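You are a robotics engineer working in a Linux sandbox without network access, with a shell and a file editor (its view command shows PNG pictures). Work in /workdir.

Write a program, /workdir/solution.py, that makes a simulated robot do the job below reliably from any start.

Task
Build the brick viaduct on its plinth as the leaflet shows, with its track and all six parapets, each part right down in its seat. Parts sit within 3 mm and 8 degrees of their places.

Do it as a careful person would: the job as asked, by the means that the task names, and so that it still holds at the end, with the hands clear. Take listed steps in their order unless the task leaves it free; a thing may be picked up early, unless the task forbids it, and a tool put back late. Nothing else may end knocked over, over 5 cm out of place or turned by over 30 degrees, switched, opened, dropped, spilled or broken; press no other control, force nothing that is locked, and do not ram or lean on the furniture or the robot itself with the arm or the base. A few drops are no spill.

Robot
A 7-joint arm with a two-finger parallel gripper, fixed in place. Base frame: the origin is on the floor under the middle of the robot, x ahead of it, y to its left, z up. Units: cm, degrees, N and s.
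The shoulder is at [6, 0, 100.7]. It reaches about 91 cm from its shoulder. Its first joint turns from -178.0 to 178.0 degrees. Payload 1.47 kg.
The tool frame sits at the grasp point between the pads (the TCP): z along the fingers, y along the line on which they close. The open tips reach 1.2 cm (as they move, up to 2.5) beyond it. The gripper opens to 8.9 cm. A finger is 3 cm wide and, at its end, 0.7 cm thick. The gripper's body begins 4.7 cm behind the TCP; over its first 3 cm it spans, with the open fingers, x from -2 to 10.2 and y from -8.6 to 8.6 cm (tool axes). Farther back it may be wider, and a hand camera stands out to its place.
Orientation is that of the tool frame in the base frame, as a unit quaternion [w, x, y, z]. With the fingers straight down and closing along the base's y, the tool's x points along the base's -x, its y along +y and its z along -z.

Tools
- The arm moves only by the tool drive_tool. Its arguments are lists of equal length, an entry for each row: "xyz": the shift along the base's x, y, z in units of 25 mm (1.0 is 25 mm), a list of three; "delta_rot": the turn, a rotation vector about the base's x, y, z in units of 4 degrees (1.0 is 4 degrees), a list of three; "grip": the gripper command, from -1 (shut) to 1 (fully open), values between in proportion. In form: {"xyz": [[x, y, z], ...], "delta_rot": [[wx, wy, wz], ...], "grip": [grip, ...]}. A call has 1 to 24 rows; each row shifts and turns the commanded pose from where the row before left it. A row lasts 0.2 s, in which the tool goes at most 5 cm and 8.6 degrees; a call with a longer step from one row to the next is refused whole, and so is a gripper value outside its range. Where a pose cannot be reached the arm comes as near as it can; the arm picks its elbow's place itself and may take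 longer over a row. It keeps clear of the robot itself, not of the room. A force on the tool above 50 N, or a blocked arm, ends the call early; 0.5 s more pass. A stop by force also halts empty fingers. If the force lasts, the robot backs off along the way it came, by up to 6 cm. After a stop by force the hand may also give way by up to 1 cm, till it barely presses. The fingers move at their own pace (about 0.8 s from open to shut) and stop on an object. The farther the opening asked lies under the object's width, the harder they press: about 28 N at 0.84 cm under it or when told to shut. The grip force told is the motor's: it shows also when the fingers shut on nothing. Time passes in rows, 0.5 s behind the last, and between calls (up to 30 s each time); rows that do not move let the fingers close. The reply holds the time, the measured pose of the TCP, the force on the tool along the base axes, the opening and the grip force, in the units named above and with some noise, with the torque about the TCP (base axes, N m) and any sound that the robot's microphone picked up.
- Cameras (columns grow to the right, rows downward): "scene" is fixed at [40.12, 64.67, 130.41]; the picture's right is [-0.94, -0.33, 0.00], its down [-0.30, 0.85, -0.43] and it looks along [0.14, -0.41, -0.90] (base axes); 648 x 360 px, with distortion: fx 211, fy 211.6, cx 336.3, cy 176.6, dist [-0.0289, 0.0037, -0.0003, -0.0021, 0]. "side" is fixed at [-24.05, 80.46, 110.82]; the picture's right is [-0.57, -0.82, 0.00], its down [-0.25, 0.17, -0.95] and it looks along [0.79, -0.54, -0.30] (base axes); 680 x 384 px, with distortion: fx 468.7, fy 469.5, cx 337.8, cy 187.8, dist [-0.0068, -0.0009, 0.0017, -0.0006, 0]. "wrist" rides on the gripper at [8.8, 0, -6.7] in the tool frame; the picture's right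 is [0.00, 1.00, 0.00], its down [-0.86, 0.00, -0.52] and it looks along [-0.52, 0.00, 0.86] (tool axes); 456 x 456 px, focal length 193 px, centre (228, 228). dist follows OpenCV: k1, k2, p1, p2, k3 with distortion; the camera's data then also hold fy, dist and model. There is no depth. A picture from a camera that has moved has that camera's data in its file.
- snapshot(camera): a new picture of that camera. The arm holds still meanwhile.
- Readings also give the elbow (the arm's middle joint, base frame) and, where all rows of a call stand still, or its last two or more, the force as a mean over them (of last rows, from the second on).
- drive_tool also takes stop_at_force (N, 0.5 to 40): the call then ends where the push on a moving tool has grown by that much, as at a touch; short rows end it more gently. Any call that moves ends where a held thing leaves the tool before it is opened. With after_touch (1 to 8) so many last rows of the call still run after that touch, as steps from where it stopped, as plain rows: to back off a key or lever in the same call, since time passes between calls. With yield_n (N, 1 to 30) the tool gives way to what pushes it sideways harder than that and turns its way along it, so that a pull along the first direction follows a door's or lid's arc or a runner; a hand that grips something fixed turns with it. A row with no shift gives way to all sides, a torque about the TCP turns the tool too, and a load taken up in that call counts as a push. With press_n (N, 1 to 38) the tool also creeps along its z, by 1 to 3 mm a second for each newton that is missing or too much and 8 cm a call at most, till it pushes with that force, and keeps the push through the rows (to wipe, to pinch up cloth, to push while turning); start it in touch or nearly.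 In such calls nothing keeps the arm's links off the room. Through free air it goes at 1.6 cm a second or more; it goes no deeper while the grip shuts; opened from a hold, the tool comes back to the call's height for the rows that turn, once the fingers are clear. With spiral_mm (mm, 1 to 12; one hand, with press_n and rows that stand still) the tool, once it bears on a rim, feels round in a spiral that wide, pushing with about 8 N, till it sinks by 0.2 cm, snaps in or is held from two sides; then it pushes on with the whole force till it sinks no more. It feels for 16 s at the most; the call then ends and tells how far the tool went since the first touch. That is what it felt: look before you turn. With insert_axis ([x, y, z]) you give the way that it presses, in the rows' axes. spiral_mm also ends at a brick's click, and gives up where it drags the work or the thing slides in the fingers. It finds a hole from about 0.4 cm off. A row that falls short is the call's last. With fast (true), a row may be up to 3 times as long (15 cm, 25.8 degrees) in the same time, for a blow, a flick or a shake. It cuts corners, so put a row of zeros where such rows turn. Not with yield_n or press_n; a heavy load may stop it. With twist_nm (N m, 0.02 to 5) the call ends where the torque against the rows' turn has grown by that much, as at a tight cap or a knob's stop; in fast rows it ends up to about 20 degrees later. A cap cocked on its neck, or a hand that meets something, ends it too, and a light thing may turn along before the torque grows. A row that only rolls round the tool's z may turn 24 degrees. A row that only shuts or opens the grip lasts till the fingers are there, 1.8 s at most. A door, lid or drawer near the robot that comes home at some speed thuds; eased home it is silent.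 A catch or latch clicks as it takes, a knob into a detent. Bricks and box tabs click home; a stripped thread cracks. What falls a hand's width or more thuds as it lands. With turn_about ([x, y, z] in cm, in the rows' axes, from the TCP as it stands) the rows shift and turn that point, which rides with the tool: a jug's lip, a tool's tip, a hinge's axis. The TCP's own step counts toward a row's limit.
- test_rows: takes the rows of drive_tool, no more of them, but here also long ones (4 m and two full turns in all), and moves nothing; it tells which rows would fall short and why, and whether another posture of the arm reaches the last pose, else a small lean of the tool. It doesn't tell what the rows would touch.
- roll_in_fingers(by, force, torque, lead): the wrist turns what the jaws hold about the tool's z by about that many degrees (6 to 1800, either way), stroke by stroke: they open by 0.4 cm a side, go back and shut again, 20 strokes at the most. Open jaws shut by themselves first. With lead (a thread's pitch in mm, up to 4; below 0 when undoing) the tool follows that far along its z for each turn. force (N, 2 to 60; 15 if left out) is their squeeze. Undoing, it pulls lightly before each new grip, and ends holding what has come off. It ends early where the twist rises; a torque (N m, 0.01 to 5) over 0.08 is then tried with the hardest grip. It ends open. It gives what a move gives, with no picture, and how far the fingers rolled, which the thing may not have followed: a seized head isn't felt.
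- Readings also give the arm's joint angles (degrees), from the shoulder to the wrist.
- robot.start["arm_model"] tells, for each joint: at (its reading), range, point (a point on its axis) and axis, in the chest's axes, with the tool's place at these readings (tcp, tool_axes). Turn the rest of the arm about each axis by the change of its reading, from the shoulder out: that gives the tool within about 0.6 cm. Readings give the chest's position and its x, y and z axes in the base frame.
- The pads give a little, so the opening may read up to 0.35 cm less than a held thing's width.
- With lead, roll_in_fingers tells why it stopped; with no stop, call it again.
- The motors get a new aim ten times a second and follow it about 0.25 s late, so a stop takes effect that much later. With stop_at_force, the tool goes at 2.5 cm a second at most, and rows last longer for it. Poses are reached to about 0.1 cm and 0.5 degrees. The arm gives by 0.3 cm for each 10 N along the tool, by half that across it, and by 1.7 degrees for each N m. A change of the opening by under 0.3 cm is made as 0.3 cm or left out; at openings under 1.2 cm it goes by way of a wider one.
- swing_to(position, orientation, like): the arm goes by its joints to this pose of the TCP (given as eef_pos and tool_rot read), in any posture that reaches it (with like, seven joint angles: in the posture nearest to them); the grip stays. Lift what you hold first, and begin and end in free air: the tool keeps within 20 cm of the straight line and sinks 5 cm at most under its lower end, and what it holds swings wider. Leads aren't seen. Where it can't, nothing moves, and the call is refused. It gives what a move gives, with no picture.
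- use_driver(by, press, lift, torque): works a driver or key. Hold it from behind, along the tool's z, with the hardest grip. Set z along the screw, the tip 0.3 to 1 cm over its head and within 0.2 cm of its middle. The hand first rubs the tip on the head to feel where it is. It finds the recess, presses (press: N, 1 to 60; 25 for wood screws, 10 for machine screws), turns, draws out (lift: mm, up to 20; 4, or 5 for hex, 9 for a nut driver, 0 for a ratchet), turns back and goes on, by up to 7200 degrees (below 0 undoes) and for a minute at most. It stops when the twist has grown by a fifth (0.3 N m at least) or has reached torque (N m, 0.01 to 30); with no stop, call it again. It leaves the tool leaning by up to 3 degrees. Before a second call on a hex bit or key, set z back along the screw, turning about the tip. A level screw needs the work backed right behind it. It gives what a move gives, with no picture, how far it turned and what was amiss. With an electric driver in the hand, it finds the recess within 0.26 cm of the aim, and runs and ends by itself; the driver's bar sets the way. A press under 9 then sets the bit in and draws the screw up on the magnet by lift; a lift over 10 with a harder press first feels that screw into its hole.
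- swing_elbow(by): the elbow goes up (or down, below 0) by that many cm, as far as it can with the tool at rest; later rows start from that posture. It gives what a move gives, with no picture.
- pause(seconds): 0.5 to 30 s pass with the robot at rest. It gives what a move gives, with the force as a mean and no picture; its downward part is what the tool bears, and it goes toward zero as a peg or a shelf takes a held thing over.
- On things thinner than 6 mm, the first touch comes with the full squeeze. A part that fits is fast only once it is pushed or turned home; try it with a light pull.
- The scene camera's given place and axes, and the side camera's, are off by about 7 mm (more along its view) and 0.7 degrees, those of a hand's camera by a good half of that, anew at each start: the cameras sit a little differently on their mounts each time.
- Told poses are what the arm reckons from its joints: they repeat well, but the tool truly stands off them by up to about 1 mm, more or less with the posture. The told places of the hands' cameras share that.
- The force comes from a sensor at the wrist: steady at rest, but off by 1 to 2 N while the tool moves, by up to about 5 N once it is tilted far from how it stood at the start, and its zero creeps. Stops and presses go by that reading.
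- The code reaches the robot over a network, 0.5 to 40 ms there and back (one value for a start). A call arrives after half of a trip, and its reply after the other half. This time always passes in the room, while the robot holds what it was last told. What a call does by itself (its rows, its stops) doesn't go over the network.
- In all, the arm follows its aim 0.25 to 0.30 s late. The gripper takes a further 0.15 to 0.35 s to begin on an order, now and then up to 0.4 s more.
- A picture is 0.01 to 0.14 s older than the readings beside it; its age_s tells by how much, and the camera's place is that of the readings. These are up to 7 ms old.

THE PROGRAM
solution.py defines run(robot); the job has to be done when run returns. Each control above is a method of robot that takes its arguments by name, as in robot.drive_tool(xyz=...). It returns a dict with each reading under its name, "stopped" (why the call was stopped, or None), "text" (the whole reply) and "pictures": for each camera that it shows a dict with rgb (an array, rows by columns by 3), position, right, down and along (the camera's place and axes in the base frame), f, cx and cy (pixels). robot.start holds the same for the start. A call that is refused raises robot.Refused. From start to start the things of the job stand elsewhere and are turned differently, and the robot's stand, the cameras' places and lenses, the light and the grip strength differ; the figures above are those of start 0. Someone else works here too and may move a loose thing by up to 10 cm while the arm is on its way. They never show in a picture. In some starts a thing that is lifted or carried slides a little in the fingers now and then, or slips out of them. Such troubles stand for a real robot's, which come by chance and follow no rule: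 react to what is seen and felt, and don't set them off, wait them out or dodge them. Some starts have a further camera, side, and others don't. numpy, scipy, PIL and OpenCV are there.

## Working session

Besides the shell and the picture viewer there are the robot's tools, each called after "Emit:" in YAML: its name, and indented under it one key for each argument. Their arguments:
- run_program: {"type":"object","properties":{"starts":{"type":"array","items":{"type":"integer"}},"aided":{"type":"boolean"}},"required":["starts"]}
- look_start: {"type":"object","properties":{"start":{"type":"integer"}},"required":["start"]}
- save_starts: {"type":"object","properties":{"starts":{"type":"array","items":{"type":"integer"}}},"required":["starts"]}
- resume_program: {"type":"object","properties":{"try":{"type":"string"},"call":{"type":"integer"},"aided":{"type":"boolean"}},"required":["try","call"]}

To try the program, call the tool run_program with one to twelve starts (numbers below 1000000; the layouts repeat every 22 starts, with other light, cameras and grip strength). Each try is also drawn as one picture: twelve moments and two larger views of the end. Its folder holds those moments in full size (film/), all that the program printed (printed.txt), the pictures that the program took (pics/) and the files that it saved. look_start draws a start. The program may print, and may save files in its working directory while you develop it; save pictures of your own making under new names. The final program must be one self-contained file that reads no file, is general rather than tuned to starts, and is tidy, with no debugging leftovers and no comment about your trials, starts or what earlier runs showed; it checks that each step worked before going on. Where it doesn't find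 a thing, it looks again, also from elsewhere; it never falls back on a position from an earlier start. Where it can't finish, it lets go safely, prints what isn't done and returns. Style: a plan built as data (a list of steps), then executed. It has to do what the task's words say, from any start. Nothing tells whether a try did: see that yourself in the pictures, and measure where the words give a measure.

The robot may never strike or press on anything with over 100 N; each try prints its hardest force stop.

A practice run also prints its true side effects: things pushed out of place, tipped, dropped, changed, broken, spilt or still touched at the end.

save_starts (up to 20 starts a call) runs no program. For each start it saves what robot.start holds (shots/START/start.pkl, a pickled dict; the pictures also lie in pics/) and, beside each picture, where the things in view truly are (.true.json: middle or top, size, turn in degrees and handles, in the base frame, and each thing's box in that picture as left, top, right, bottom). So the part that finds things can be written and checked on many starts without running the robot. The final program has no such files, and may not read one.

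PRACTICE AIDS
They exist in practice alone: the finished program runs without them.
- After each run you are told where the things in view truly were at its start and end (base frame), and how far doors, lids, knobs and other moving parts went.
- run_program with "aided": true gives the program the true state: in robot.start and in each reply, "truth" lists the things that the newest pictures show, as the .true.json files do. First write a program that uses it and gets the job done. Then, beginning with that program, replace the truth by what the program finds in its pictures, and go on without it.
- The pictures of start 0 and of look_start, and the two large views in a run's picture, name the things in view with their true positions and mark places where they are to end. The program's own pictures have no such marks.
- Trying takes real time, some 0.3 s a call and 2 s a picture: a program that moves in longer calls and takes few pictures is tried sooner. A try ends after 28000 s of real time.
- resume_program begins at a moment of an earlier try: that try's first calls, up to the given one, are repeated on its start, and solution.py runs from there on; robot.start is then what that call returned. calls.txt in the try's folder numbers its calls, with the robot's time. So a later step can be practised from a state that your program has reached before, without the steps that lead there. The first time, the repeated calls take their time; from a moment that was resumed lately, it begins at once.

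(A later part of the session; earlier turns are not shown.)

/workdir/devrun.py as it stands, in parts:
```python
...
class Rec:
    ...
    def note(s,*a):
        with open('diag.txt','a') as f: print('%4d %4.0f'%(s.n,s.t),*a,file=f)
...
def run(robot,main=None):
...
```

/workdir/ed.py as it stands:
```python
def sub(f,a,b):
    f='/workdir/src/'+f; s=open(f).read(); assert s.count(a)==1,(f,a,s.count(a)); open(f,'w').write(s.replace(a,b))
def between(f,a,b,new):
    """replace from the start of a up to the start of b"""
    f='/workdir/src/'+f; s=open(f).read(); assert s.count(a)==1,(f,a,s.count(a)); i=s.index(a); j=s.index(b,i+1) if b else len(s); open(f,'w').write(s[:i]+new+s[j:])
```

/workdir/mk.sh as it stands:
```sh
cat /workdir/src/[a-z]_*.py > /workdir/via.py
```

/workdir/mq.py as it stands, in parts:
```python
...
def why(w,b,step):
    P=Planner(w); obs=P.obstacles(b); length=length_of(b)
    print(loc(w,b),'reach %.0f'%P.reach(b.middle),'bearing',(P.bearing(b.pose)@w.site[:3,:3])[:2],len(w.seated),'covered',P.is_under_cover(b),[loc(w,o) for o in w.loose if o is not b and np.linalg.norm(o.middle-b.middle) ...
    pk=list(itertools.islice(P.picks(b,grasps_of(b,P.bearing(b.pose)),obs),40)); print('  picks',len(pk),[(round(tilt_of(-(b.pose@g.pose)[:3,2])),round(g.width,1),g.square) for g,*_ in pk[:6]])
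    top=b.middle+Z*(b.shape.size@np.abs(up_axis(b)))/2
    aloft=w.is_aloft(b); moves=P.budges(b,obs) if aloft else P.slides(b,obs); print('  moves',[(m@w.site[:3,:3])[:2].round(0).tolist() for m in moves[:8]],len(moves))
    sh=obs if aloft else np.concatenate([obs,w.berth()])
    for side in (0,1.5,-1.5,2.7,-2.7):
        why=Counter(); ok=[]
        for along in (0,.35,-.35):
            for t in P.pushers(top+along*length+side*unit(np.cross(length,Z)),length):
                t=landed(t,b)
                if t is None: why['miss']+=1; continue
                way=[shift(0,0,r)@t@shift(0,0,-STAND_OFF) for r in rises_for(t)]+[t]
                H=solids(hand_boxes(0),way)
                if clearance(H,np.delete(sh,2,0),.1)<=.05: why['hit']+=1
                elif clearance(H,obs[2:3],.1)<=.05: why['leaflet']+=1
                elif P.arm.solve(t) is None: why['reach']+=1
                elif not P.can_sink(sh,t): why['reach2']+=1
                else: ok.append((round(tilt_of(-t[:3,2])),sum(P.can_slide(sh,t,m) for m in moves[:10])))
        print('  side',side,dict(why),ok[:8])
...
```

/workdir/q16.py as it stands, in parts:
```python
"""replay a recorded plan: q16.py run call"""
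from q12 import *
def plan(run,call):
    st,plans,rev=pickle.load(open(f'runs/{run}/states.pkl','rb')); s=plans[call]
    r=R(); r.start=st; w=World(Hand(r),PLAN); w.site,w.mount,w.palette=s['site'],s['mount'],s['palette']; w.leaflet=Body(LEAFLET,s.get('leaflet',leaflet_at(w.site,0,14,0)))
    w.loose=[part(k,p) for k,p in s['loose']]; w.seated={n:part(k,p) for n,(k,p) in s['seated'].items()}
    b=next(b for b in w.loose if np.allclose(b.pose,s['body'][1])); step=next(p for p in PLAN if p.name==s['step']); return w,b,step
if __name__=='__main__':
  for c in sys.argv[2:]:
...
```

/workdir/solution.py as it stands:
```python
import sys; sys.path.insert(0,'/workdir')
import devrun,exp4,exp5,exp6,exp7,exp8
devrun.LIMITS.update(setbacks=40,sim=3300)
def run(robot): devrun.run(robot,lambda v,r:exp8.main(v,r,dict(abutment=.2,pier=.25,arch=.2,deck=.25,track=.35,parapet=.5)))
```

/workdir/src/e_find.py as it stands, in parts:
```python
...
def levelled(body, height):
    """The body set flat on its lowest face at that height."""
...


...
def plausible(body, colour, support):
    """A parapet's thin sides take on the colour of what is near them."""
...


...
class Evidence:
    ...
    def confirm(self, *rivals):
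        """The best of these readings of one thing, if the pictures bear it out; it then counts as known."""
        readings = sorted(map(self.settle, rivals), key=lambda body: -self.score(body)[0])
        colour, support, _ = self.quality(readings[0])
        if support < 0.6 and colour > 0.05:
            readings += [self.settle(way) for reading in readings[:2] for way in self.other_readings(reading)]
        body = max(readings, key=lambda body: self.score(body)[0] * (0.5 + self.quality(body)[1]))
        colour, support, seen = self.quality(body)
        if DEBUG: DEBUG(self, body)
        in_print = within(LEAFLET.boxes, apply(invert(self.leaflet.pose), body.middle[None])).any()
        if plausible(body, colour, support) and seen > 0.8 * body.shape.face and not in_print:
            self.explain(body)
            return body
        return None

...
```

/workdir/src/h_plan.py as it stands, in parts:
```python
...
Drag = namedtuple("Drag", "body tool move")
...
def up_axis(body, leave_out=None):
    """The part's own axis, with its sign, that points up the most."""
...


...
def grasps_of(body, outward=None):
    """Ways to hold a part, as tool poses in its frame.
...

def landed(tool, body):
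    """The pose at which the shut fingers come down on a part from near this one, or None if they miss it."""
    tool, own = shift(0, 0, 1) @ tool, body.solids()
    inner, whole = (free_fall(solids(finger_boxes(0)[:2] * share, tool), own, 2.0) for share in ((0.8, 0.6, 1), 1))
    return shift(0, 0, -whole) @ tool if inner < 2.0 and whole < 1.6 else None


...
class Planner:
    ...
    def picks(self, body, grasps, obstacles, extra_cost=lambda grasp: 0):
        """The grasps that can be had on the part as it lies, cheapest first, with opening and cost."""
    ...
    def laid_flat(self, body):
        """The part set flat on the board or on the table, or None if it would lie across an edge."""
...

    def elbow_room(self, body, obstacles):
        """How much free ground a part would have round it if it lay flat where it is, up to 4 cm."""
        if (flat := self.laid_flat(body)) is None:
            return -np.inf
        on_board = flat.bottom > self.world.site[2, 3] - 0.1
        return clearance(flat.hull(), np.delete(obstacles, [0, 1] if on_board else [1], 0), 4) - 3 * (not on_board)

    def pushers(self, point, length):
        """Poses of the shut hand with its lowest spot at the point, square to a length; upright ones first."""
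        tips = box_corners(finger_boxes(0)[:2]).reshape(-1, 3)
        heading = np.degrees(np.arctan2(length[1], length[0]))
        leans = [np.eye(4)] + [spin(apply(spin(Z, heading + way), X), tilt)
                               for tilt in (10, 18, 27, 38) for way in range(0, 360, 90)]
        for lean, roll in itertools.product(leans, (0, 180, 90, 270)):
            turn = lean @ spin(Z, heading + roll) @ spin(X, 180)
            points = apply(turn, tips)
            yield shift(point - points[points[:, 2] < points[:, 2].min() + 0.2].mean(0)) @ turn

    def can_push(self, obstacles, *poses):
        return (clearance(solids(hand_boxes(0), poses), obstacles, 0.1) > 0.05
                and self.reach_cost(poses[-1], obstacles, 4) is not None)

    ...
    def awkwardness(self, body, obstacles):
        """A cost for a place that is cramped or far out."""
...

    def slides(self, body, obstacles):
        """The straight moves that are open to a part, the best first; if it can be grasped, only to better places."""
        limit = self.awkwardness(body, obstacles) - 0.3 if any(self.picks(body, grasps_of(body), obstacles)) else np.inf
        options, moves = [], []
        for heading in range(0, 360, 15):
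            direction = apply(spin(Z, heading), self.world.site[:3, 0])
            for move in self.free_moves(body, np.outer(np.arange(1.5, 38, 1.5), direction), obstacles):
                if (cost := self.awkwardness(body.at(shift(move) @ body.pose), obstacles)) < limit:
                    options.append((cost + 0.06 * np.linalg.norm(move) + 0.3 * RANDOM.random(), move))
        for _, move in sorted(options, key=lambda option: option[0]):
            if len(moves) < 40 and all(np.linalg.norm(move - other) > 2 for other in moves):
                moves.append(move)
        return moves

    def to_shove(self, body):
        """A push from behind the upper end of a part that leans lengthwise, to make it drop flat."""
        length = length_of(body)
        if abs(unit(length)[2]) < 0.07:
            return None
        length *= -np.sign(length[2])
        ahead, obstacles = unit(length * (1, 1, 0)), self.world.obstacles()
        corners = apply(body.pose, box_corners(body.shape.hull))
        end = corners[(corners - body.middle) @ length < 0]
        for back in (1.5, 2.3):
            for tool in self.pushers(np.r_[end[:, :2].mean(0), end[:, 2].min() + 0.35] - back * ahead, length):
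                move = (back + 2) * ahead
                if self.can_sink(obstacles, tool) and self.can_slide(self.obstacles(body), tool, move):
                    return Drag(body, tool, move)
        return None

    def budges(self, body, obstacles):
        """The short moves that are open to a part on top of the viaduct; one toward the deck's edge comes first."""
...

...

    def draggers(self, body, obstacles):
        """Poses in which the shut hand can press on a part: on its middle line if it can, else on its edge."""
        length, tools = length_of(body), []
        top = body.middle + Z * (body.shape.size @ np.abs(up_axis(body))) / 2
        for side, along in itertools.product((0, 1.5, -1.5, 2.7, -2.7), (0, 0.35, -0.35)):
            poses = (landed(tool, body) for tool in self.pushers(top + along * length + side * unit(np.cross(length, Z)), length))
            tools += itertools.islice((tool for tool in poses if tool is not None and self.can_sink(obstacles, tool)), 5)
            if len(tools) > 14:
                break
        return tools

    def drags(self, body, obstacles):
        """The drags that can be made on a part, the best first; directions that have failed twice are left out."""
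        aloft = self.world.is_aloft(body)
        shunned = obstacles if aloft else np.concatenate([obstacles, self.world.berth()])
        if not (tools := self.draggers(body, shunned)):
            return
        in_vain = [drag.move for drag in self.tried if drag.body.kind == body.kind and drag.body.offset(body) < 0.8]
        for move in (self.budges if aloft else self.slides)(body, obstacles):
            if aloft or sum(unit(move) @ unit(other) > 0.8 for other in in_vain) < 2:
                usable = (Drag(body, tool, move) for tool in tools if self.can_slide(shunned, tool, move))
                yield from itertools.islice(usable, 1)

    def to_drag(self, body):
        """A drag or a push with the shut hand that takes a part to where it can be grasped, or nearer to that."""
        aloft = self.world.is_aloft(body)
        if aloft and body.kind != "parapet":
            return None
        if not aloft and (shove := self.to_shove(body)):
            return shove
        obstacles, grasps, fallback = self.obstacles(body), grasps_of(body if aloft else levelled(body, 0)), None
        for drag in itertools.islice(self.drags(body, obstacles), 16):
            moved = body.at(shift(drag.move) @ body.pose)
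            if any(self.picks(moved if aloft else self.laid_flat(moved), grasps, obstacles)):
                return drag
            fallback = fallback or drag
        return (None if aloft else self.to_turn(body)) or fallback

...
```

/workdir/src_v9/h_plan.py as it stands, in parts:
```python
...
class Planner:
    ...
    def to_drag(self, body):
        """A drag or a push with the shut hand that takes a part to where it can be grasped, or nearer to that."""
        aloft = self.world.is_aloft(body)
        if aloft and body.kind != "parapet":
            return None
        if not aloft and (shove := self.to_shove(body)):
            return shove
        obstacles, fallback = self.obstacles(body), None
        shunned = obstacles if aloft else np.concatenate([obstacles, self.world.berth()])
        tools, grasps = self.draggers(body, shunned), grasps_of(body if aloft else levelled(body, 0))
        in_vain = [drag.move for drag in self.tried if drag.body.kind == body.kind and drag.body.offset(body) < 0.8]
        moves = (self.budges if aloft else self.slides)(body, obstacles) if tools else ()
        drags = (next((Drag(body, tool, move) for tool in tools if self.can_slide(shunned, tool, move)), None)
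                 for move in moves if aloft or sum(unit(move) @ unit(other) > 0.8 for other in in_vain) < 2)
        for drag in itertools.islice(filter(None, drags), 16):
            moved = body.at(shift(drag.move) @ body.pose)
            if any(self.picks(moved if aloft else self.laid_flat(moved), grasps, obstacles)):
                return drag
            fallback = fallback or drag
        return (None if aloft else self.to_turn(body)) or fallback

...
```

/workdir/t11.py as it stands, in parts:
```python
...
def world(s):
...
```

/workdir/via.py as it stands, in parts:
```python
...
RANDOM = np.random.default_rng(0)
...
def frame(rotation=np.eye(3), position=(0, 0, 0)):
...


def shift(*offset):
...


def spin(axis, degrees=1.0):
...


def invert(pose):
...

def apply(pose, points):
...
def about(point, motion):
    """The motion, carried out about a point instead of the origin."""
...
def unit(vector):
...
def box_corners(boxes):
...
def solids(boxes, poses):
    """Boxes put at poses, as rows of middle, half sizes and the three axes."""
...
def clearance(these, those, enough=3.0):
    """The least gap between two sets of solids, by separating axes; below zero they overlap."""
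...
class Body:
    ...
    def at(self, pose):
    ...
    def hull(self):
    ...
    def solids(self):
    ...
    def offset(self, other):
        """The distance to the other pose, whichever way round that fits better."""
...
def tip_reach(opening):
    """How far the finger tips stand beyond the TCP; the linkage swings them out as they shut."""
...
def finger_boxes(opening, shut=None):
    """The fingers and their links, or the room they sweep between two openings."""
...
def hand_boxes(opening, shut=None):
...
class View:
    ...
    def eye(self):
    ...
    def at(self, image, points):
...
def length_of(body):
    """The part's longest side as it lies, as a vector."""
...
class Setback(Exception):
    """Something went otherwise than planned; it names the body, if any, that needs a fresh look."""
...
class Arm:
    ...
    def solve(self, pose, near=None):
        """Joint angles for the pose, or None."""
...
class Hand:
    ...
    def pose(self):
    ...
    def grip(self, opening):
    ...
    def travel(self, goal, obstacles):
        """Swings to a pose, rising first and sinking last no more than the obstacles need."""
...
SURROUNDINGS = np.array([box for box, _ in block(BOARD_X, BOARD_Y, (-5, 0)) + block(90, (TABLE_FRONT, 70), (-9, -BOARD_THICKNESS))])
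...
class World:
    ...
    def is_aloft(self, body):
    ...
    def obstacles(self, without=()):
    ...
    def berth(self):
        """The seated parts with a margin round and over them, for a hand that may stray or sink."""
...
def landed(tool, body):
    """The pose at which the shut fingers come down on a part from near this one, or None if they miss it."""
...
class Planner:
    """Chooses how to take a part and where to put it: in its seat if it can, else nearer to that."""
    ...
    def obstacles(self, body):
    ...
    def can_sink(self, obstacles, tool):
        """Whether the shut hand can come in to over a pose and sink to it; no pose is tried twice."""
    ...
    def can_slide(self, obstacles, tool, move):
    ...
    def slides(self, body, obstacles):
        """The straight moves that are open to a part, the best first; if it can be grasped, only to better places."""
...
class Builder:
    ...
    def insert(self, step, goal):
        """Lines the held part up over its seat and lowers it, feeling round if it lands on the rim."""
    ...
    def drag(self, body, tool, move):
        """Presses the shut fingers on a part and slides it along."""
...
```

```bash
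cd /workdir && cat > q31.py <<'E'
from mq import *
w,b,step=plan(sys.argv[1],int(sys.argv[2])); P=Planner(w); obs=P.obstacles(b); sh=np.concatenate([obs,w.berth()])
print(invert(w.site)@w.leaflet.pose)
rng=np.random.default_rng(0); L=length_of(b); moves=P.slides(b,obs); why=Counter(); t0=time.time()
tips=box_corners(finger_boxes(0)[:2]).reshape(-1,3)
for i in range(int(sys.argv[3])):
    tilt,way,roll=rng.uniform(0,50),rng.uniform(0,360),rng.choice(np.arange(0,360,15))
    turn=frame(w.site[:3,:3])@spin(apply(spin(Z,way+90),X),tilt)@spin(Z,roll)@spin(X,180)
    al,sd=rng.uniform(-.55,.55),rng.uniform(-1,2.5)
    p=b.middle+al*L+sd*w.site[:3,1]+Z*0.5
    pts=apply(turn,tips); t=shift(p-np.r_[pts[pts[:,2]<np.sort(pts[:,2])[7]+1e-6].mean(0)[:2],pts[:,2].min()])@turn
    if clearance(solids(hand_boxes(0),shift(0,0,0.5)@t),sh,.1)<.05: why['hit0']+=1; continue
    t=landed(t,b)
    if t is None: why['miss']+=1; continue
    if clearance(solids(hand_boxes(0),t),sh,.1)<.05: why['hit']+=1; continue
    if P.arm.solve(t) is None: why['reach']+=1; continue
    if not P.can_sink(sh,t): why['sink']+=1; continue
    ok=[m for m in moves[:12] if P.can_slide(sh,t,m)]
    why['ok']+=1
    if why['ok']<25: print('tilt %.0f way %.0f roll %.0f along %.2f side %.1f'%(tilt,way,roll,al,sd),[(m@w.site[:3,:3])[:2].round(0).tolist() for m in ok][:4])
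print(why,time.time()-t0)
E
python q31.py 037_start340 1128 20000 & python q31.py 037_start333 1302 8000 > o1.txt; wait; cat o1.txt
```

```text
[[ 1.   -0.05 -0.03 -1.  ]
 [ 0.05  0.86  0.5  15.5 ]
 [ 0.   -0.5   0.87 -1.2 ]
 [ 0.    0.    0.    1.  ]]
tilt 33 way 162 roll 75 along -0.30 side 2.2 []
tilt 43 way 176 roll 75 along -0.45 side 1.6 []
tilt 47 way 189 roll 135 along -0.53 side 1.1 [[-15.0, 0.0], [-2.0, 6.0], [-5.0, 5.0], [0.0, 4.0]]
tilt 31 way 151 roll 105 along -0.45 side 1.1 []
tilt 40 way 172 roll 90 along -0.44 side 1.3 []
tilt 41 way 177 roll 90 along -0.37 side 2.0 []
tilt 24 way 155 roll 270 along -0.48 side 0.8 []
tilt 47 way 168 roll 90 along -0.01 side 1.0 []
tilt 37 way 179 roll 270 along -0.53 side 1.0 [[2.0, 6.0], [0.0, 4.0]]
tilt 33 way 178 roll 90 along -0.26 side 2.4 []
tilt 36 way 174 roll 270 along -0.44 side 1.8 []
tilt 36 way 185 roll 105 along -0.39 side 2.4 [[-15.0, 0.0], [-5.0, 5.0]]
tilt 36 way 158 roll 90 along -0.50 side 0.3 []
tilt 37 way 167 roll 90 along -0.31 side 2.3 []
tilt 30 way 160 roll 90 along -0.43 side 1.7 []
tilt 35 way 157 roll 120 along -0.41 side 1.3 []
Counter({'hit0': 19015, 'miss': 590, 'reach': 252, 'hit': 90, 'sink': 37, 'ok': 16}) 13.16010570526123
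[[ 0.99 -0.09 -0.05 -0.  ]
 [ 0.1   0.86  0.5  16.  ]
 [ 0.   -0.5   0.87 -1.2 ]
 [ 0.    0.    0.    1.  ]]
tilt 50 way 153 roll 45 along 0.20 side -0.0 [[0.0, 1.0]]
tilt 35 way 130 roll 195 along 0.23 side 0.9 [[-2.0, 2.0], [-9.0, 2.0], [0.0, 1.0]]
tilt 40 way 158 roll 75 along 0.50 side 1.8 []
tilt 35 way 153 roll 165 along 0.21 side 1.0 [[-1.0, 4.0], [-4.0, 4.0], [-8.0, 4.0], [2.0, 4.0]]
tilt 25 way 95 roll 15 along -0.53 side 0.4 [[-12.0, 3.0], [-9.0, 2.0]]
tilt 33 way 163 roll 60 along 0.01 side 1.2 [[2.0, 4.0], [4.0, 4.0], [-2.0, 2.0], [6.0, 4.0]]
tilt 18 way 106 roll 195 along -0.51 side 0.8 [[-1.0, 4.0], [-4.0, 4.0], [-8.0, 4.0], [2.0, 4.0]]
tilt 11 way 86 roll 75 along 0.53 side 1.3 [[-2.0, 2.0]]
tilt 39 way 135 roll 180 along -0.38 side 0.4 [[-2.0, 2.0], [0.0, 1.0]]
tilt 33 way 148 roll 30 along 0.34 side 0.9 [[-1.0, 4.0], [-4.0, 4.0], [-8.0, 4.0], [2.0, 4.0]]
tilt 21 way 112 roll 180 along -0.14 side 0.2 [[-1.0, 4.0], [-4.0, 4.0], [-8.0, 4.0], [-14.0, 4.0]]
tilt 13 way 87 roll 105 along 0.36 side 0.9 [[-2.0, 2.0]]
tilt 25 way 129 roll 195 along 0.16 side 0.7 [[-1.0, 4.0], [-4.0, 4.0], [-8.0, 4.0], [-14.0, 4.0]]
tilt 30 way 150 roll 60 along -0.45 side 0.9 [[-2.0, 2.0], [0.0, 1.0]]
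tilt 16 way 115 roll 60 along 0.30 side 1.2 [[-2.0, 2.0], [0.0, 1.0]]
tilt 39 way 129 roll 0 along 0.17 side 0.4 [[-2.0, 2.0]]
tilt 14 way 100 roll 75 along 0.27 side 1.2 [[0.0, 1.0]]
tilt 21 way 78 roll 345 along -0.47 side 0.4 [[-8.0, 4.0], [-14.0, 4.0], [-17.0, 5.0], [-12.0, 3.0]]
tilt 46 way 138 roll 135 along 0.14 side 0.6 []
tilt 38 way 146 roll 345 along 0.42 side 0.8 [[-1.0, 4.0], [-4.0, 4.0], [2.0, 4.0], [-12.0, 3.0]]
tilt 49 way 168 roll 90 along -0.50 side 1.2 []
tilt 48 way 160 roll 15 along -0.18 side 0.3 [[-1.0, 4.0], [-4.0, 4.0], [-8.0, 4.0], [2.0, 4.0]]
tilt 14 way 121 roll 90 along -0.01 side 0.8 [[-2.0, 2.0], [0.0, 1.0]]
tilt 31 way 148 roll 90 along 0.35 side 1.4 []
Counter({'hit0': 7141, 'miss': 551, 'hit': 201, 'reach': 51, 'ok': 47, 'sink': 9}) 7.183338642120361
```

```bash
cd /workdir && cp -r src src_v10 && cat src/a_geom.py && cat ed.py && cat q12.py | head -40
```

```text
"""Builds the brick viaduct: finds each part, turns it upright if need be, seats it, checks it.

Lengths are in cm. A pose is a 4x4 matrix in the base frame. The "site" is the frame of the kit's
board: its origin lies on the board under the plinth's middle, x runs along the viaduct, y away
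from the robot and z up. A part's frame has its origin in the middle of its foot.
"""
import contextlib
import functools
import itertools
from collections import Counter, namedtuple

import cv2
import numpy as np
from scipy.spatial.transform import Rotation

cv2.setNumThreads(1)
RANDOM = np.random.default_rng(0)

# ------------------------------------------------------------------------------------ geometry

X, Y, Z = np.eye(3)
CORNERS = np.array(list(itertools.product((0, 1), repeat=3)))


def frame(rotation=np.eye(3), position=(0, 0, 0)):
    pose = np.eye(4)
    pose[:3, :3], pose[:3, 3] = rotation, position
    return pose


def shift(*offset):
    return frame(position=np.ravel(offset))


def spin(axis, degrees=1.0):
    return frame(cv2.Rodrigues(np.radians(np.asarray(axis, float) * degrees))[0])


def invert(pose):
    return frame(pose[:3, :3].T, -pose[:3, 3] @ pose[:3, :3])


def apply(pose, points):
    return points @ pose[:3, :3].T + pose[:3, 3]


def about(point, motion):
    """The motion, carried out about a point instead of the origin."""
    return shift(point) @ motion @ shift(-np.asarray(point))


def unit(vector):
    return vector / (np.linalg.norm(vector, axis=-1, keepdims=True) + 1e-12)


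def turn_between(start, end):
    """The rotation vector, in degrees, that takes one pose's orientation to the other's."""
    return np.degrees(Rotation.from_matrix(end[:3, :3] @ start[:3, :3].T).as_rotvec())


def tilt_of(direction):
    return np.degrees(np.arccos(np.clip(direction[2], -1, 1)))


def aligning(source, target):
    """The least turn that takes one direction to another."""
    axis = np.cross(source, target)
    return spin(unit(axis), np.degrees(np.arctan2(np.linalg.norm(axis), source @ target)))


def box_corners(boxes):
    return boxes[..., :1, :] + CORNERS * (boxes[..., 1:, :] - boxes[..., :1, :])


def within(boxes, points):
    return ((points[:, None] > boxes[:, 0]) & (points[:, None] < boxes[:, 1])).all(2)


def hidden(boxes, points, eye):
    """Which of the points the boxes hide from the eye."""
    ray = eye - points
    ray[np.abs(ray) < 1e-9] = 1e-9
    enter, leave = 0.0, 1.0
    for axis in range(3):
        low, high = ((boxes[:, side, axis, None] - points[:, axis]) / ray[:, axis] for side in (0, 1))
        enter = np.maximum(enter, np.minimum(low, high))
        leave = np.minimum(leave, np.maximum(low, high))
    return (leave > enter).any(0)


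def solids(boxes, poses):
    """Boxes put at poses, as rows of middle, half sizes and the three axes."""
    poses = np.reshape(poses, (-1, 4, 4))
    rows = np.empty((len(poses), len(boxes), 5, 3))
    rows[:, :, 0] = np.einsum("pij,bj->pbi", poses[:, :3, :3], boxes.mean(1)) + poses[:, None, :3, 3]
    rows[:, :, 1] = (boxes[:, 1] - boxes[:, 0]) / 2
    rows[:, :, 2:] = poses[:, None, :3, :3].transpose(0, 1, 3, 2)
    return rows.reshape(-1, 5, 3)


def clearance(these, those, enough=3.0):
    """The least gap between two sets of solids, by separating axes; below zero they overlap."""
    def bounds(rows, margin):
        extent = np.einsum("na,nai->in", rows[:, 1], np.abs(rows[:, 2:])) + margin
        return np.ascontiguousarray([rows[:, 0].T - extent, rows[:, 0].T + extent])

    def gap_along(axes):
        gap = np.abs(axes @ (a[:, 0] - b[:, 0])[..., None])
        for rows in (a, b):
            gap -= np.abs(axes @ rows[:, 2:].transpose(0, 2, 1)) @ rows[:, 1, :, None]
        return gap[..., 0]

    (low, high), (other_low, other_high) = bounds(these, enough)[..., None], bounds(those, 0)[:, :, None]
    i, j = np.nonzero(((low < other_high) & (high > other_low)).all(0))
    a, b = these[i], those[j]
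    gaps = gap_along(np.concatenate([a[:, 2:], b[:, 2:]], 1)).max(1)
    a, b, gaps = (rows[gaps < enough] for rows in (a, b, gaps))
    if not len(gaps):
        return enough
    crossed = np.cross(a[:, 2:, None], b[:, None, 2:]).reshape(-1, 9, 3)
    skew = np.where(np.linalg.norm(crossed, axis=2) > 1e-3, gap_along(unit(crossed)), -np.inf)
    return min(enough, np.maximum(gaps, skew.max(1)).min())


def free_fall(these, those, limit):
    """How far the first solids can sink before they meet the others, up to about the limit."""
    these, fall = these.copy(), 0.0
    while fall < limit and (gap := clearance(these, those)) > 0.003:
        these[:, 0, 2] -= gap
        fall += gap
    return fall


def sub(f,a,b):
    f='/workdir/src/'+f; s=open(f).read(); assert s.count(a)==1,(f,a,s.count(a)); open(f,'w').write(s.replace(a,b))
def between(f,a,b,new):
    """replace from the start of a up to the start of b"""
    f='/workdir/src/'+f; s=open(f).read(); assert s.count(a)==1,(f,a,s.count(a)); i=s.index(a); j=s.index(b,i+1) if b else len(s); open(f,'w').write(s[:i]+new+s[j:])
"""replay reviews: q12.py run call..."""
from q6 import *
import via
def loc(w,b):
    l=invert(w.site)@b.pose; return '%s(%.2f,%.2f,%.2f y%.0f t%.0f)'%(b.kind[:3],*apply(l,b.shape.middle),np.degrees(np.arctan2(l[1,0],l[0,0])),tilt_of(l[:3,2]))
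def replay(run,call,verbose=True):
    st,plans,rev=pickle.load(open(f'runs/{run}/states.pkl','rb'))
    w0,V0,_,_=review(run,min(rev)); L=Body(LEAFLET,spot_leaflet(w0.site,V0,w0.palette))
    w,V,a,sus=review(run,call); w.leaflet=L; before=list(w.loose)
    via.DEBUG=(lambda what,*a: isinstance(what,str) or print('   confirm',loc(w,a[0]),np.round(what.quality(a[0]),2))) if verbose else None
    t=time.time(); w.review(V,a,sus); via.DEBUG=None
    new=[b for b in w.loose if b not in before]
    print(run,call,'missing',w.missing(),'doubt',w.doubted,[loc(w,b) for b in new],'%.0fs'%(time.time()-t)); return w,V,new
def show(w,t):
    if t is None: return None
    if isinstance(t,(Drag,Push)): return loc(w,t.body)+' drag %s t%d'%((t.move@w.site[:3,:3]).round(1)[:2],tilt_of(-t.tool[:3,2]))
    return loc(w,t.body)+' -> '+('seat' if t.seats else loc(w,t.body.at(t.goal)))+' cost %.1f w%.1f o%.1f t%d sq%d'%(t.cost,t.grasp.width,t.opening,tilt_of(-(t.body.pose@t.grasp.pose)[:3,2]),t.grasp.square)
if __name__=='__main__':
    for c in sys.argv[2:]:
        w,V,new=replay(sys.argv[1],int(c))
        for b in new:
            step=next((s for s in w.open_steps() if s.kind==b.kind),None)
            if step: print('  plan',show(w,Planner(w).choose(b,w.site@step.place,FITS[b.kind].proud)))
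```

```bash
cd /workdir && python - <<'E'
from ed import *
f='h_plan.py'
sub(f,'''def landed(tool, body):''','''def fingertip_at(point, turn):
    """The pose of the shut hand, turned so, that has its lowest spot at the point."""
    corners = apply(turn, box_corners(finger_boxes(0)[:2]).reshape(-1, 3))
    return shift(point - corners[corners[:, 2] < corners[:, 2].min() + 0.2].mean(0)) @ turn


def pushers(point, length):
    """Poses of the shut hand at a point, square to a length; upright ones first."""
    heading = np.degrees(np.arctan2(length[1], length[0]))
    leans = [np.eye(4)] + [spin(apply(spin(Z, heading + way), X), tilt)
                           for tilt in (10, 18, 27, 38) for way in range(0, 360, 90)]
    for lean, roll in itertools.product(leans, (0, 180, 90, 270)):
        yield fingertip_at(point, lean @ spin(Z, heading + roll) @ spin(X, 180))


def odd_pushers(body, obstacles, tries=15000):
    """Free poses of the shut hand round about the upper side of a part, at any lean."""
    points, normals, _, _ = body.shape.skin
    for point in apply(body.pose, RANDOM.choice(points[normals @ body.pose[2, :3] > 0.3], tries)):
        x, y, way, tilt, roll = RANDOM.uniform((-2, -2, 0, 0, 0), (2, 2, 360, 48, 360))
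        tool = fingertip_at(point + (x, y, 0), spin(Z, way) @ spin(X, tilt) @ spin(Z, roll) @ spin(X, 180))
        if clearance(solids(hand_boxes(0), tool), obstacles, 0.1) > 0.05:
            yield tool


def landed(tool, body):''')
between(f,'    def pushers(self, point, length):','    def can_push(','')
s=open('src/'+f).read().replace('self.pushers(','pushers('); open('src/'+f,'w').write(s)
between(f,'    def elbow_room(self','    def can_push(','''    def slid(self, body, move):
        """The part as it would lie after a move: flat, or still across an edge that the move follows; else None."""
        moved = body.at(shift(move) @ body.pose)
        follows = abs(unit(move) @ self.world.site[:3, 0]) > 0.999 and self.laid_flat(body) is None
        return self.laid_flat(moved) or (moved if follows else None)

    def elbow_room(self, body, obstacles):
        """How much free ground a part would have round it, up to 4 cm; off the board that counts for less."""
        flat = self.laid_flat(body)
        if flat and flat.bottom > self.world.site[2, 3] - 0.1:
            return clearance(flat.hull(), obstacles[len(SURROUNDINGS):], 4)
        if flat:
            return clearance(flat.hull(), np.delete(obstacles, 1, 0), 4) - 3
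        return clearance(body.hull(), obstacles[len(SURROUNDINGS):], 4) - 9

''')
sub(f,'''                if (cost := self.awkwardness(body.at(shift(move) @ body.pose), obstacles)) < limit:''',
'''                if (moved := self.slid(body, move)) and (cost := self.awkwardness(moved, obstacles)) < limit:''')
between(f,'    def draggers(self','    def to_drag(','''    def draggers(self, body, obstacles):
        """Lists of poses in which the shut hand can press on a part: square to it, from its middle out; then any."""
        def usable(poses, count):
            tools = (landed(pose, body) for pose in poses)
            return list(itertools.islice((tool for tool in tools if tool is not None and self.can_sink(obstacles, tool)), count))

        length = length_of(body)
        top, across = body.middle + Z * (body.shape.size @ np.abs(up_axis(body))) / 2, unit(np.cross(length, Z))
        spots = (top + along * length + side * across for side in (0, 1.5, -1.5, 2.7, -2.7) for along in (0, 0.35, -0.35))
        yield list(itertools.islice((tool for spot in spots for tool in usable(pushers(spot, length), 5)), 15))
        yield sorted(usable(odd_pushers(body, obstacles), 30), key=lambda tool: np.linalg.norm(apply(tool, tip_reach(0) * Z) - top))

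    def drags(self, body, obstacles):
        """The drags that can be made on a part, the best first; directions that have failed twice are left out."""
        aloft = self.world.is_aloft(body)
        shunned = obstacles if aloft else np.concatenate([obstacles, self.world.berth()])
        in_vain = [drag.move for drag in self.tried if drag.body.kind == body.kind and drag.body.offset(body) < 0.8]
        moves = self.budges(body, obstacles) if aloft else [
            move for move in self.slides(body, obstacles) if sum(unit(move) @ unit(other) > 0.8 for other in in_vain) < 2]
        for tools in self.draggers(body, shunned) if moves else ():
            for move in moves:
                usable = (Drag(body, tool, move) for tool in tools if self.can_slide(shunned, tool, move))
                yield from itertools.islice(usable, 1)

''')
sub(f,'''        obstacles, grasps, fallback = self.obstacles(body), grasps_of(body if aloft else levelled(body, 0)), None
''','''        obstacles, fallback = self.obstacles(body), None
''')
sub(f,'''            moved = body.at(shift(drag.move) @ body.pose)
            if any(self.picks(moved if aloft else self.laid_flat(moved), grasps, obstacles)):
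''','''            moved = body.at(shift(drag.move) @ body.pose) if aloft else self.slid(body, drag.move)
            if any(self.picks(moved, grasps_of(moved), obstacles)):
''')
sub('e_find.py','''        if plausible(body, colour, support) and seen > 0.8 * body.shape.face and not in_print:''','''        if plausible(body, colour, support) and colour + support > 0.4 and seen > 0.8 * body.shape.face and not in_print:''')
E
sed -i 's/P\.pushers(/pushers(/' mq.py
sh mk.sh; for a in "037_start333 1302" "037_start340 1128" "037_start339 1171" "037_start330 1456"; do ( time python q16.py $a ) 2>&1 | grep -v "^$\|user\|sys"; done
```

```text
near right parapet ['par(11.99,5.82,0.84 y-0 t43)']
 -> par(11.99,5.82,0.84 y-0 t43) drag [-1.2  4.3] t38
real	0m10.258s
near right parapet ['par(-11.40,4.47,2.49 y1 t90)']
 -> par(-11.40,4.47,2.49 y1 t90) drag [-15.   0.] t28
real	0m16.006s
right arch ['arc(4.23,12.64,2.03 y1 t150)']
 -> arc(4.23,12.64,2.03 y1 t150) drag [-33.   0.] t0
real	0m5.469s
right arch ['par(25.35,2.20,0.29 y32 t90)', 'arc(26.74,16.92,1.20 y28 t180)']
 -> None
real	0m25.755s
```

```bash
cd /workdir && cat mkdev.sh; cat devrun.py; cat exp7.py
```

```text
# mkdev.sh [setbacks sim [exp-call]]
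sh /workdir/mk.sh; cat > /workdir/solution.py <<F
import sys; sys.path.insert(0,'/workdir')
import devrun,exp4,exp5,exp6,exp7,exp8
devrun.LIMITS.update(setbacks=${1:-30},sim=${2:-3500})
def run(robot): devrun.run(robot,${3:-None})
F
"""dev wrapper: records calls, prints diagnostics"""
import sys,os,pickle,time,traceback,shutil
import numpy as np
KN={'viaduct abutment':'abutment','viaduct pier':'pier','viaduct arch':'arch','deck slab':'deck','viaduct track':'track','parapet wall':'parapet'}
LIMITS={'setbacks':7,'sim':1300}
class Cap(Exception): pass
class Rec:
    def __init__(s,r): s.r=r; s.start=r.start; s.Refused=r.Refused; s.log=[]; s.truth=[]; s.t=0; s.n=0
    def __getattr__(s,name):
        def call(**k):
            s.n+=1
            if s.t-s.start['t']>LIMITS['sim']: raise Cap()
            try: out=getattr(s.r,name)(**k)
            except s.r.Refused as e: s.log.append((name,k,str(e))); s.note('REFUSED',name,str(e)[:150]); raise
            s.t=out.get('t',s.t)
            if out.get('stopped') and 'as was asked' not in out['stopped']: s.note('STOP',out['stopped'][:150])
            if name=='snapshot': s.truth=out.get('truth') or []
            s.log.append((name,k,out)); return out
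        return call
    def note(s,*a):
        with open('diag.txt','a') as f: print('%4d %4.0f'%(s.n,s.t),*a,file=f)
def hook(via,rec):
    B={}; init=via.Builder.__init__
    def ini(self,robot): init(self,robot); B['b']=self
    via.Builder.__init__=ini
    r=lambda a,n=2:np.round(a,n).tolist()
    def loc(b):
        w=B['b'].world; l=via.invert(w.site)@b.pose
        return '%s(%.2f,%.2f,%.2f y%.0f t%.0f)'%(b.kind[:3],*via.apply(l,b.shape.middle),np.degrees(np.arctan2(l[1,0],l[0,0])),via.tilt_of(l[:3,2]))
    def err(b):
        c=[t for t in rec.truth if KN.get(t['name'])==b.kind]
        if not c: return ''
        t=min(c,key=lambda t:np.linalg.norm(t['centre']-b.middle)); d=(b.middle-t['centre'])@B['b'].world.site[:3,:3]
        return 'e%s t%s'%(str(r(d)).replace(' ',''),t['tilt']) if np.linalg.norm(d)<3 else ''
    def dbg(what,*a):
        if not isinstance(what,str): rec.note('   confirm',loc(a[0]),r(what.quality(a[0])),err(a[0])); return
        if what=='hold':
            d=via.apply(a[1].pose,a[1].shape.middle)-via.apply(a[0].pose,a[0].shape.middle); rec.note('  hold',r(d),r(via.turn_between(a[0].pose,a[1].pose),1),r(a[2]),err(a[1].at(B['b'].hand.pose@a[1].pose)))
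        elif what=='sight': rec.note('  sight',r(a[1].middle-a[0].middle),r(a[2]),err(a[1]))
        elif what=='insert': rec.note('  insert',a[1],'gap',r(a[2]),'seat',r((via.invert(B['b'].world.site@a[0].place)@a[4])[:2,3]))
        elif what=='judge': rec.note('  judge',loc(a[1]),r(a[2]),r(a[3]),err(a[1]))
        elif what=='plan':
            w=B['b'].world; rec.plans[rec.n]=dict(state(w),step=a[0].name,body=(a[1].kind,a[1].pose))
            t=a[2]
            if isinstance(t,(via.Drag,via.Push)): rec.note('PLAN',a[0].name,loc(t.body),'drag',r(t.move@w.site[:3,:3],1)[:2],'t%.0f'%via.tilt_of(-t.tool[:3,2])); return
            a=(a[0],t.body if t else a[1]); rec.note('PLAN',a[0].name,loc(a[1]),t and '%s cost %.1f w%.1f o%.1f t%.0f>%.0f sq%d'%('seat' if t.seats else loc(a[1].at(t.goal)),t.cost,t.grasp.width,t.opening,via.tilt_of(-(a[1].pose@t.grasp.pose)[:3,2]),via.tilt_of(-(t.goal@t.grasp.pose)[:3,2]),t.grasp.square))
        else: rec.note(what,*[loc(x) if hasattr(x,'kind') and hasattr(x,'pose') else x for x in a])
    via.DEBUG=dbg; rec.plans={}; rec.reviews={}
    def state(w): return dict(site=w.site,mount=w.mount,palette=w.palette,leaflet=w.leaflet.pose,loose=[(b.kind,b.pose) for b in w.loose],seated={n:(b.kind,b.pose) for n,b in w.seated.items()})
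    look=via.Hand.look; review=via.World.review
    def lk(self,mount): v=look(self,mount); v.call=rec.n; return v
    def rv(self,views,area,suspect=None):
        rec.reviews[rec.n]=dict(state(self),views=[v.call for v in views],area=area,suspect=suspect and (suspect.kind,suspect.pose))
        t=time.process_time(); review(self,views,area,suspect)
        if self.missing(): rec.note('MISSING',self.missing())
        rec.reviews[rec.n]['after']=[(b.kind,b.pose) for b in self.loose]
    via.Hand.look=lk; via.World.review=rv
    def pr(*a):
        (B.get('n',0)<6 or 'not done' in str(a)) and print(*a); rec.note('!!',*a); B['n']=B.get('n',0)+1
        if B['n']>=LIMITS['setbacks']: raise Cap()
    via.print=pr
    return B
def run(robot,main=None):
    shutil.copy('/workdir/via.py','via_used.py'); sys.path.insert(0,os.getcwd()); import via_used as via
    rec=Rec(robot); B=hook(via,rec); t0=time.time()
    try: (main(via,rec) if main else via.run(rec))
    except Cap: print('CAP')
    except Exception: print(traceback.format_exc()[-900:]); rec.note(traceback.format_exc())
    finally:
        import cv2
        for _,_,o in rec.log:
            for p in (o.get('pictures') or {}).values() if isinstance(o,dict) else (): p['rgb']=cv2.imencode('.png',p['rgb'])[1]
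        pickle.dump((robot.start,rec.log),open('rec.pkl','wb')); st=dict(robot.start); st.pop('pictures',None); pickle.dump((st,rec.plans,rec.reviews),open('states.pkl','wb'))
        print('calls',rec.n,'sim',round(rec.t),'real',round(time.time()-t0),'cpu',round(time.process_time()))
"""recovery practice: parapets dropped just outside the deck's edge"""
import numpy as np
def main(via,rec):
    g=np.random.default_rng(int(rec.start['pictures']['wrist']['rgb'].sum())); insert=via.Builder.insert; done=set()
    par=set(g.choice([s.name for s in via.PLAN if s.kind=='parapet'],4,replace=False))
    def ins(self,step,goal):
        if step.name not in done and step.name in par:
            done.add(step.name); h=self.hand; S=self.world.site[:3,:3]
            s=np.sign(step.place[1,3]); pose=via.shift(S@(g.uniform(-2,2),s*g.uniform(0.9,1.6),2.5))@via.about(goal[:3,3],via.spin(S[:,2],g.uniform(-8,8)))@goal
            h.travel(pose@via.invert(h.held.pose),self.world.obstacles())
            lost=h.load; h.grip(h.reading['width']+1); rec.note('DROP over seat',step.name); raise via.Setback('the %s has left the fingers'%step.kind,lost)
        return insert(self,step,goal)
    via.Builder.insert=ins
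    via.run(rec)
```

```bash
cd /workdir && cat > exp9.py <<'E'
"""recovery practice: parts let fall on the far side of the viaduct"""
import numpy as np
def main(via,rec):
    g=np.random.default_rng(int(rec.start['pictures']['wrist']['rgb'].sum())); insert=via.Builder.insert; done=set()
    pick=lambda k,n,p:set(g.choice([s.name for s in via.PLAN if s.kind==k],n,replace=False)) if g.random()<p else set()
    par=pick('parapet',3,1)|pick('track',1,.3)|pick('deck',1,.35)|pick('arch',1,.35)
    def ins(self,step,goal):
        if step.name not in done and step.name in par:
            done.add(step.name); h=self.hand; S=self.world.site[:3,:3]
            v={'parapet':g.uniform(3.0,5.5)-step.place[1,3],'track':g.uniform(3,6),'deck':g.uniform(4,7),'arch':g.uniform(4.5,7)}[step.kind]
            pose=via.shift(S@(g.uniform(-2,2),v,7 if step.kind=='arch' else 4))@via.about(goal[:3,3],via.spin(S[:,2],g.uniform(-15,15)))@goal
            if h.arm.solve(pose@via.invert(h.held.pose)) is not None:
                h.travel(pose@via.invert(h.held.pose),self.world.obstacles())
                lost=h.load; h.grip(h.reading['width']+1); rec.note('DROP far',step.name,round(v,1)); raise via.Setback('a %s has left the fingers'%step.kind,lost)
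        return insert(self,step,goal)
    via.Builder.insert=ins
    via.run(rec)
E
sed -i 's/exp7,exp8/exp7,exp8,exp9/' mkdev.sh
(timeout 280 python mc.py 41 240 > mc1.txt 2>&1 &) ; timeout 280 python mc.py 42 240 parapet > mc2.txt 2>&1; sleep 10; cat mc1.txt mc2.txt | cut -c1-3 | sort | uniq -c; grep -h -v "^OK" mc1.txt mc2.txt | cut -c1-300
```

```text
      2 BAD
    137 OK 
BAD mc/41_10.pkl start307 222 9 18s dec(-14.65,-4.65,5.55 y141 t109) ['dec(-33.00,3.00,5.15 y-39 t109) -> dec(-33.00,3.00,5.15 y-40 t109) cost 12.4 w5.6 o7.4 t25 sq1', 'dec(-33.00,3.00,5.15 y-40 t109) -> dec(-33.00,3.00,5.15 y-40 t109) cost 12.4 w5.6 o7.4 t25 sq1', 'dec(-33.00,3.00,5.15 y-40 t109) -
BAD mc/41_42.pkl start312 667 9 95s par(-14.14,-3.77,12.85 y26 t120) ['par(-36.00,-12.00,3.30 y-95 t120) -> par(-33.00,-7.00,3.30 y-80 t120) cost 13.6 w1.7 o3.5 t30 sq1', 'par(-33.00,-7.00,3.30 y-80 t120) -> par(-36.00,-12.00,3.30 y-95 t120) cost 13.9 w1.7 o3.5 t30 sq1', 'par(-36.00,-12.00,3.30 y-95
```

```bash
cd /workdir && sh mkdev.sh 45 3300 "exp9.main" && cat solution.py
```

```text
import sys; sys.path.insert(0,'/workdir')
import devrun,exp4,exp5,exp6,exp7,exp8,exp9
devrun.LIMITS.update(setbacks=45,sim=3300)
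def run(robot): devrun.run(robot,exp9.main)
```

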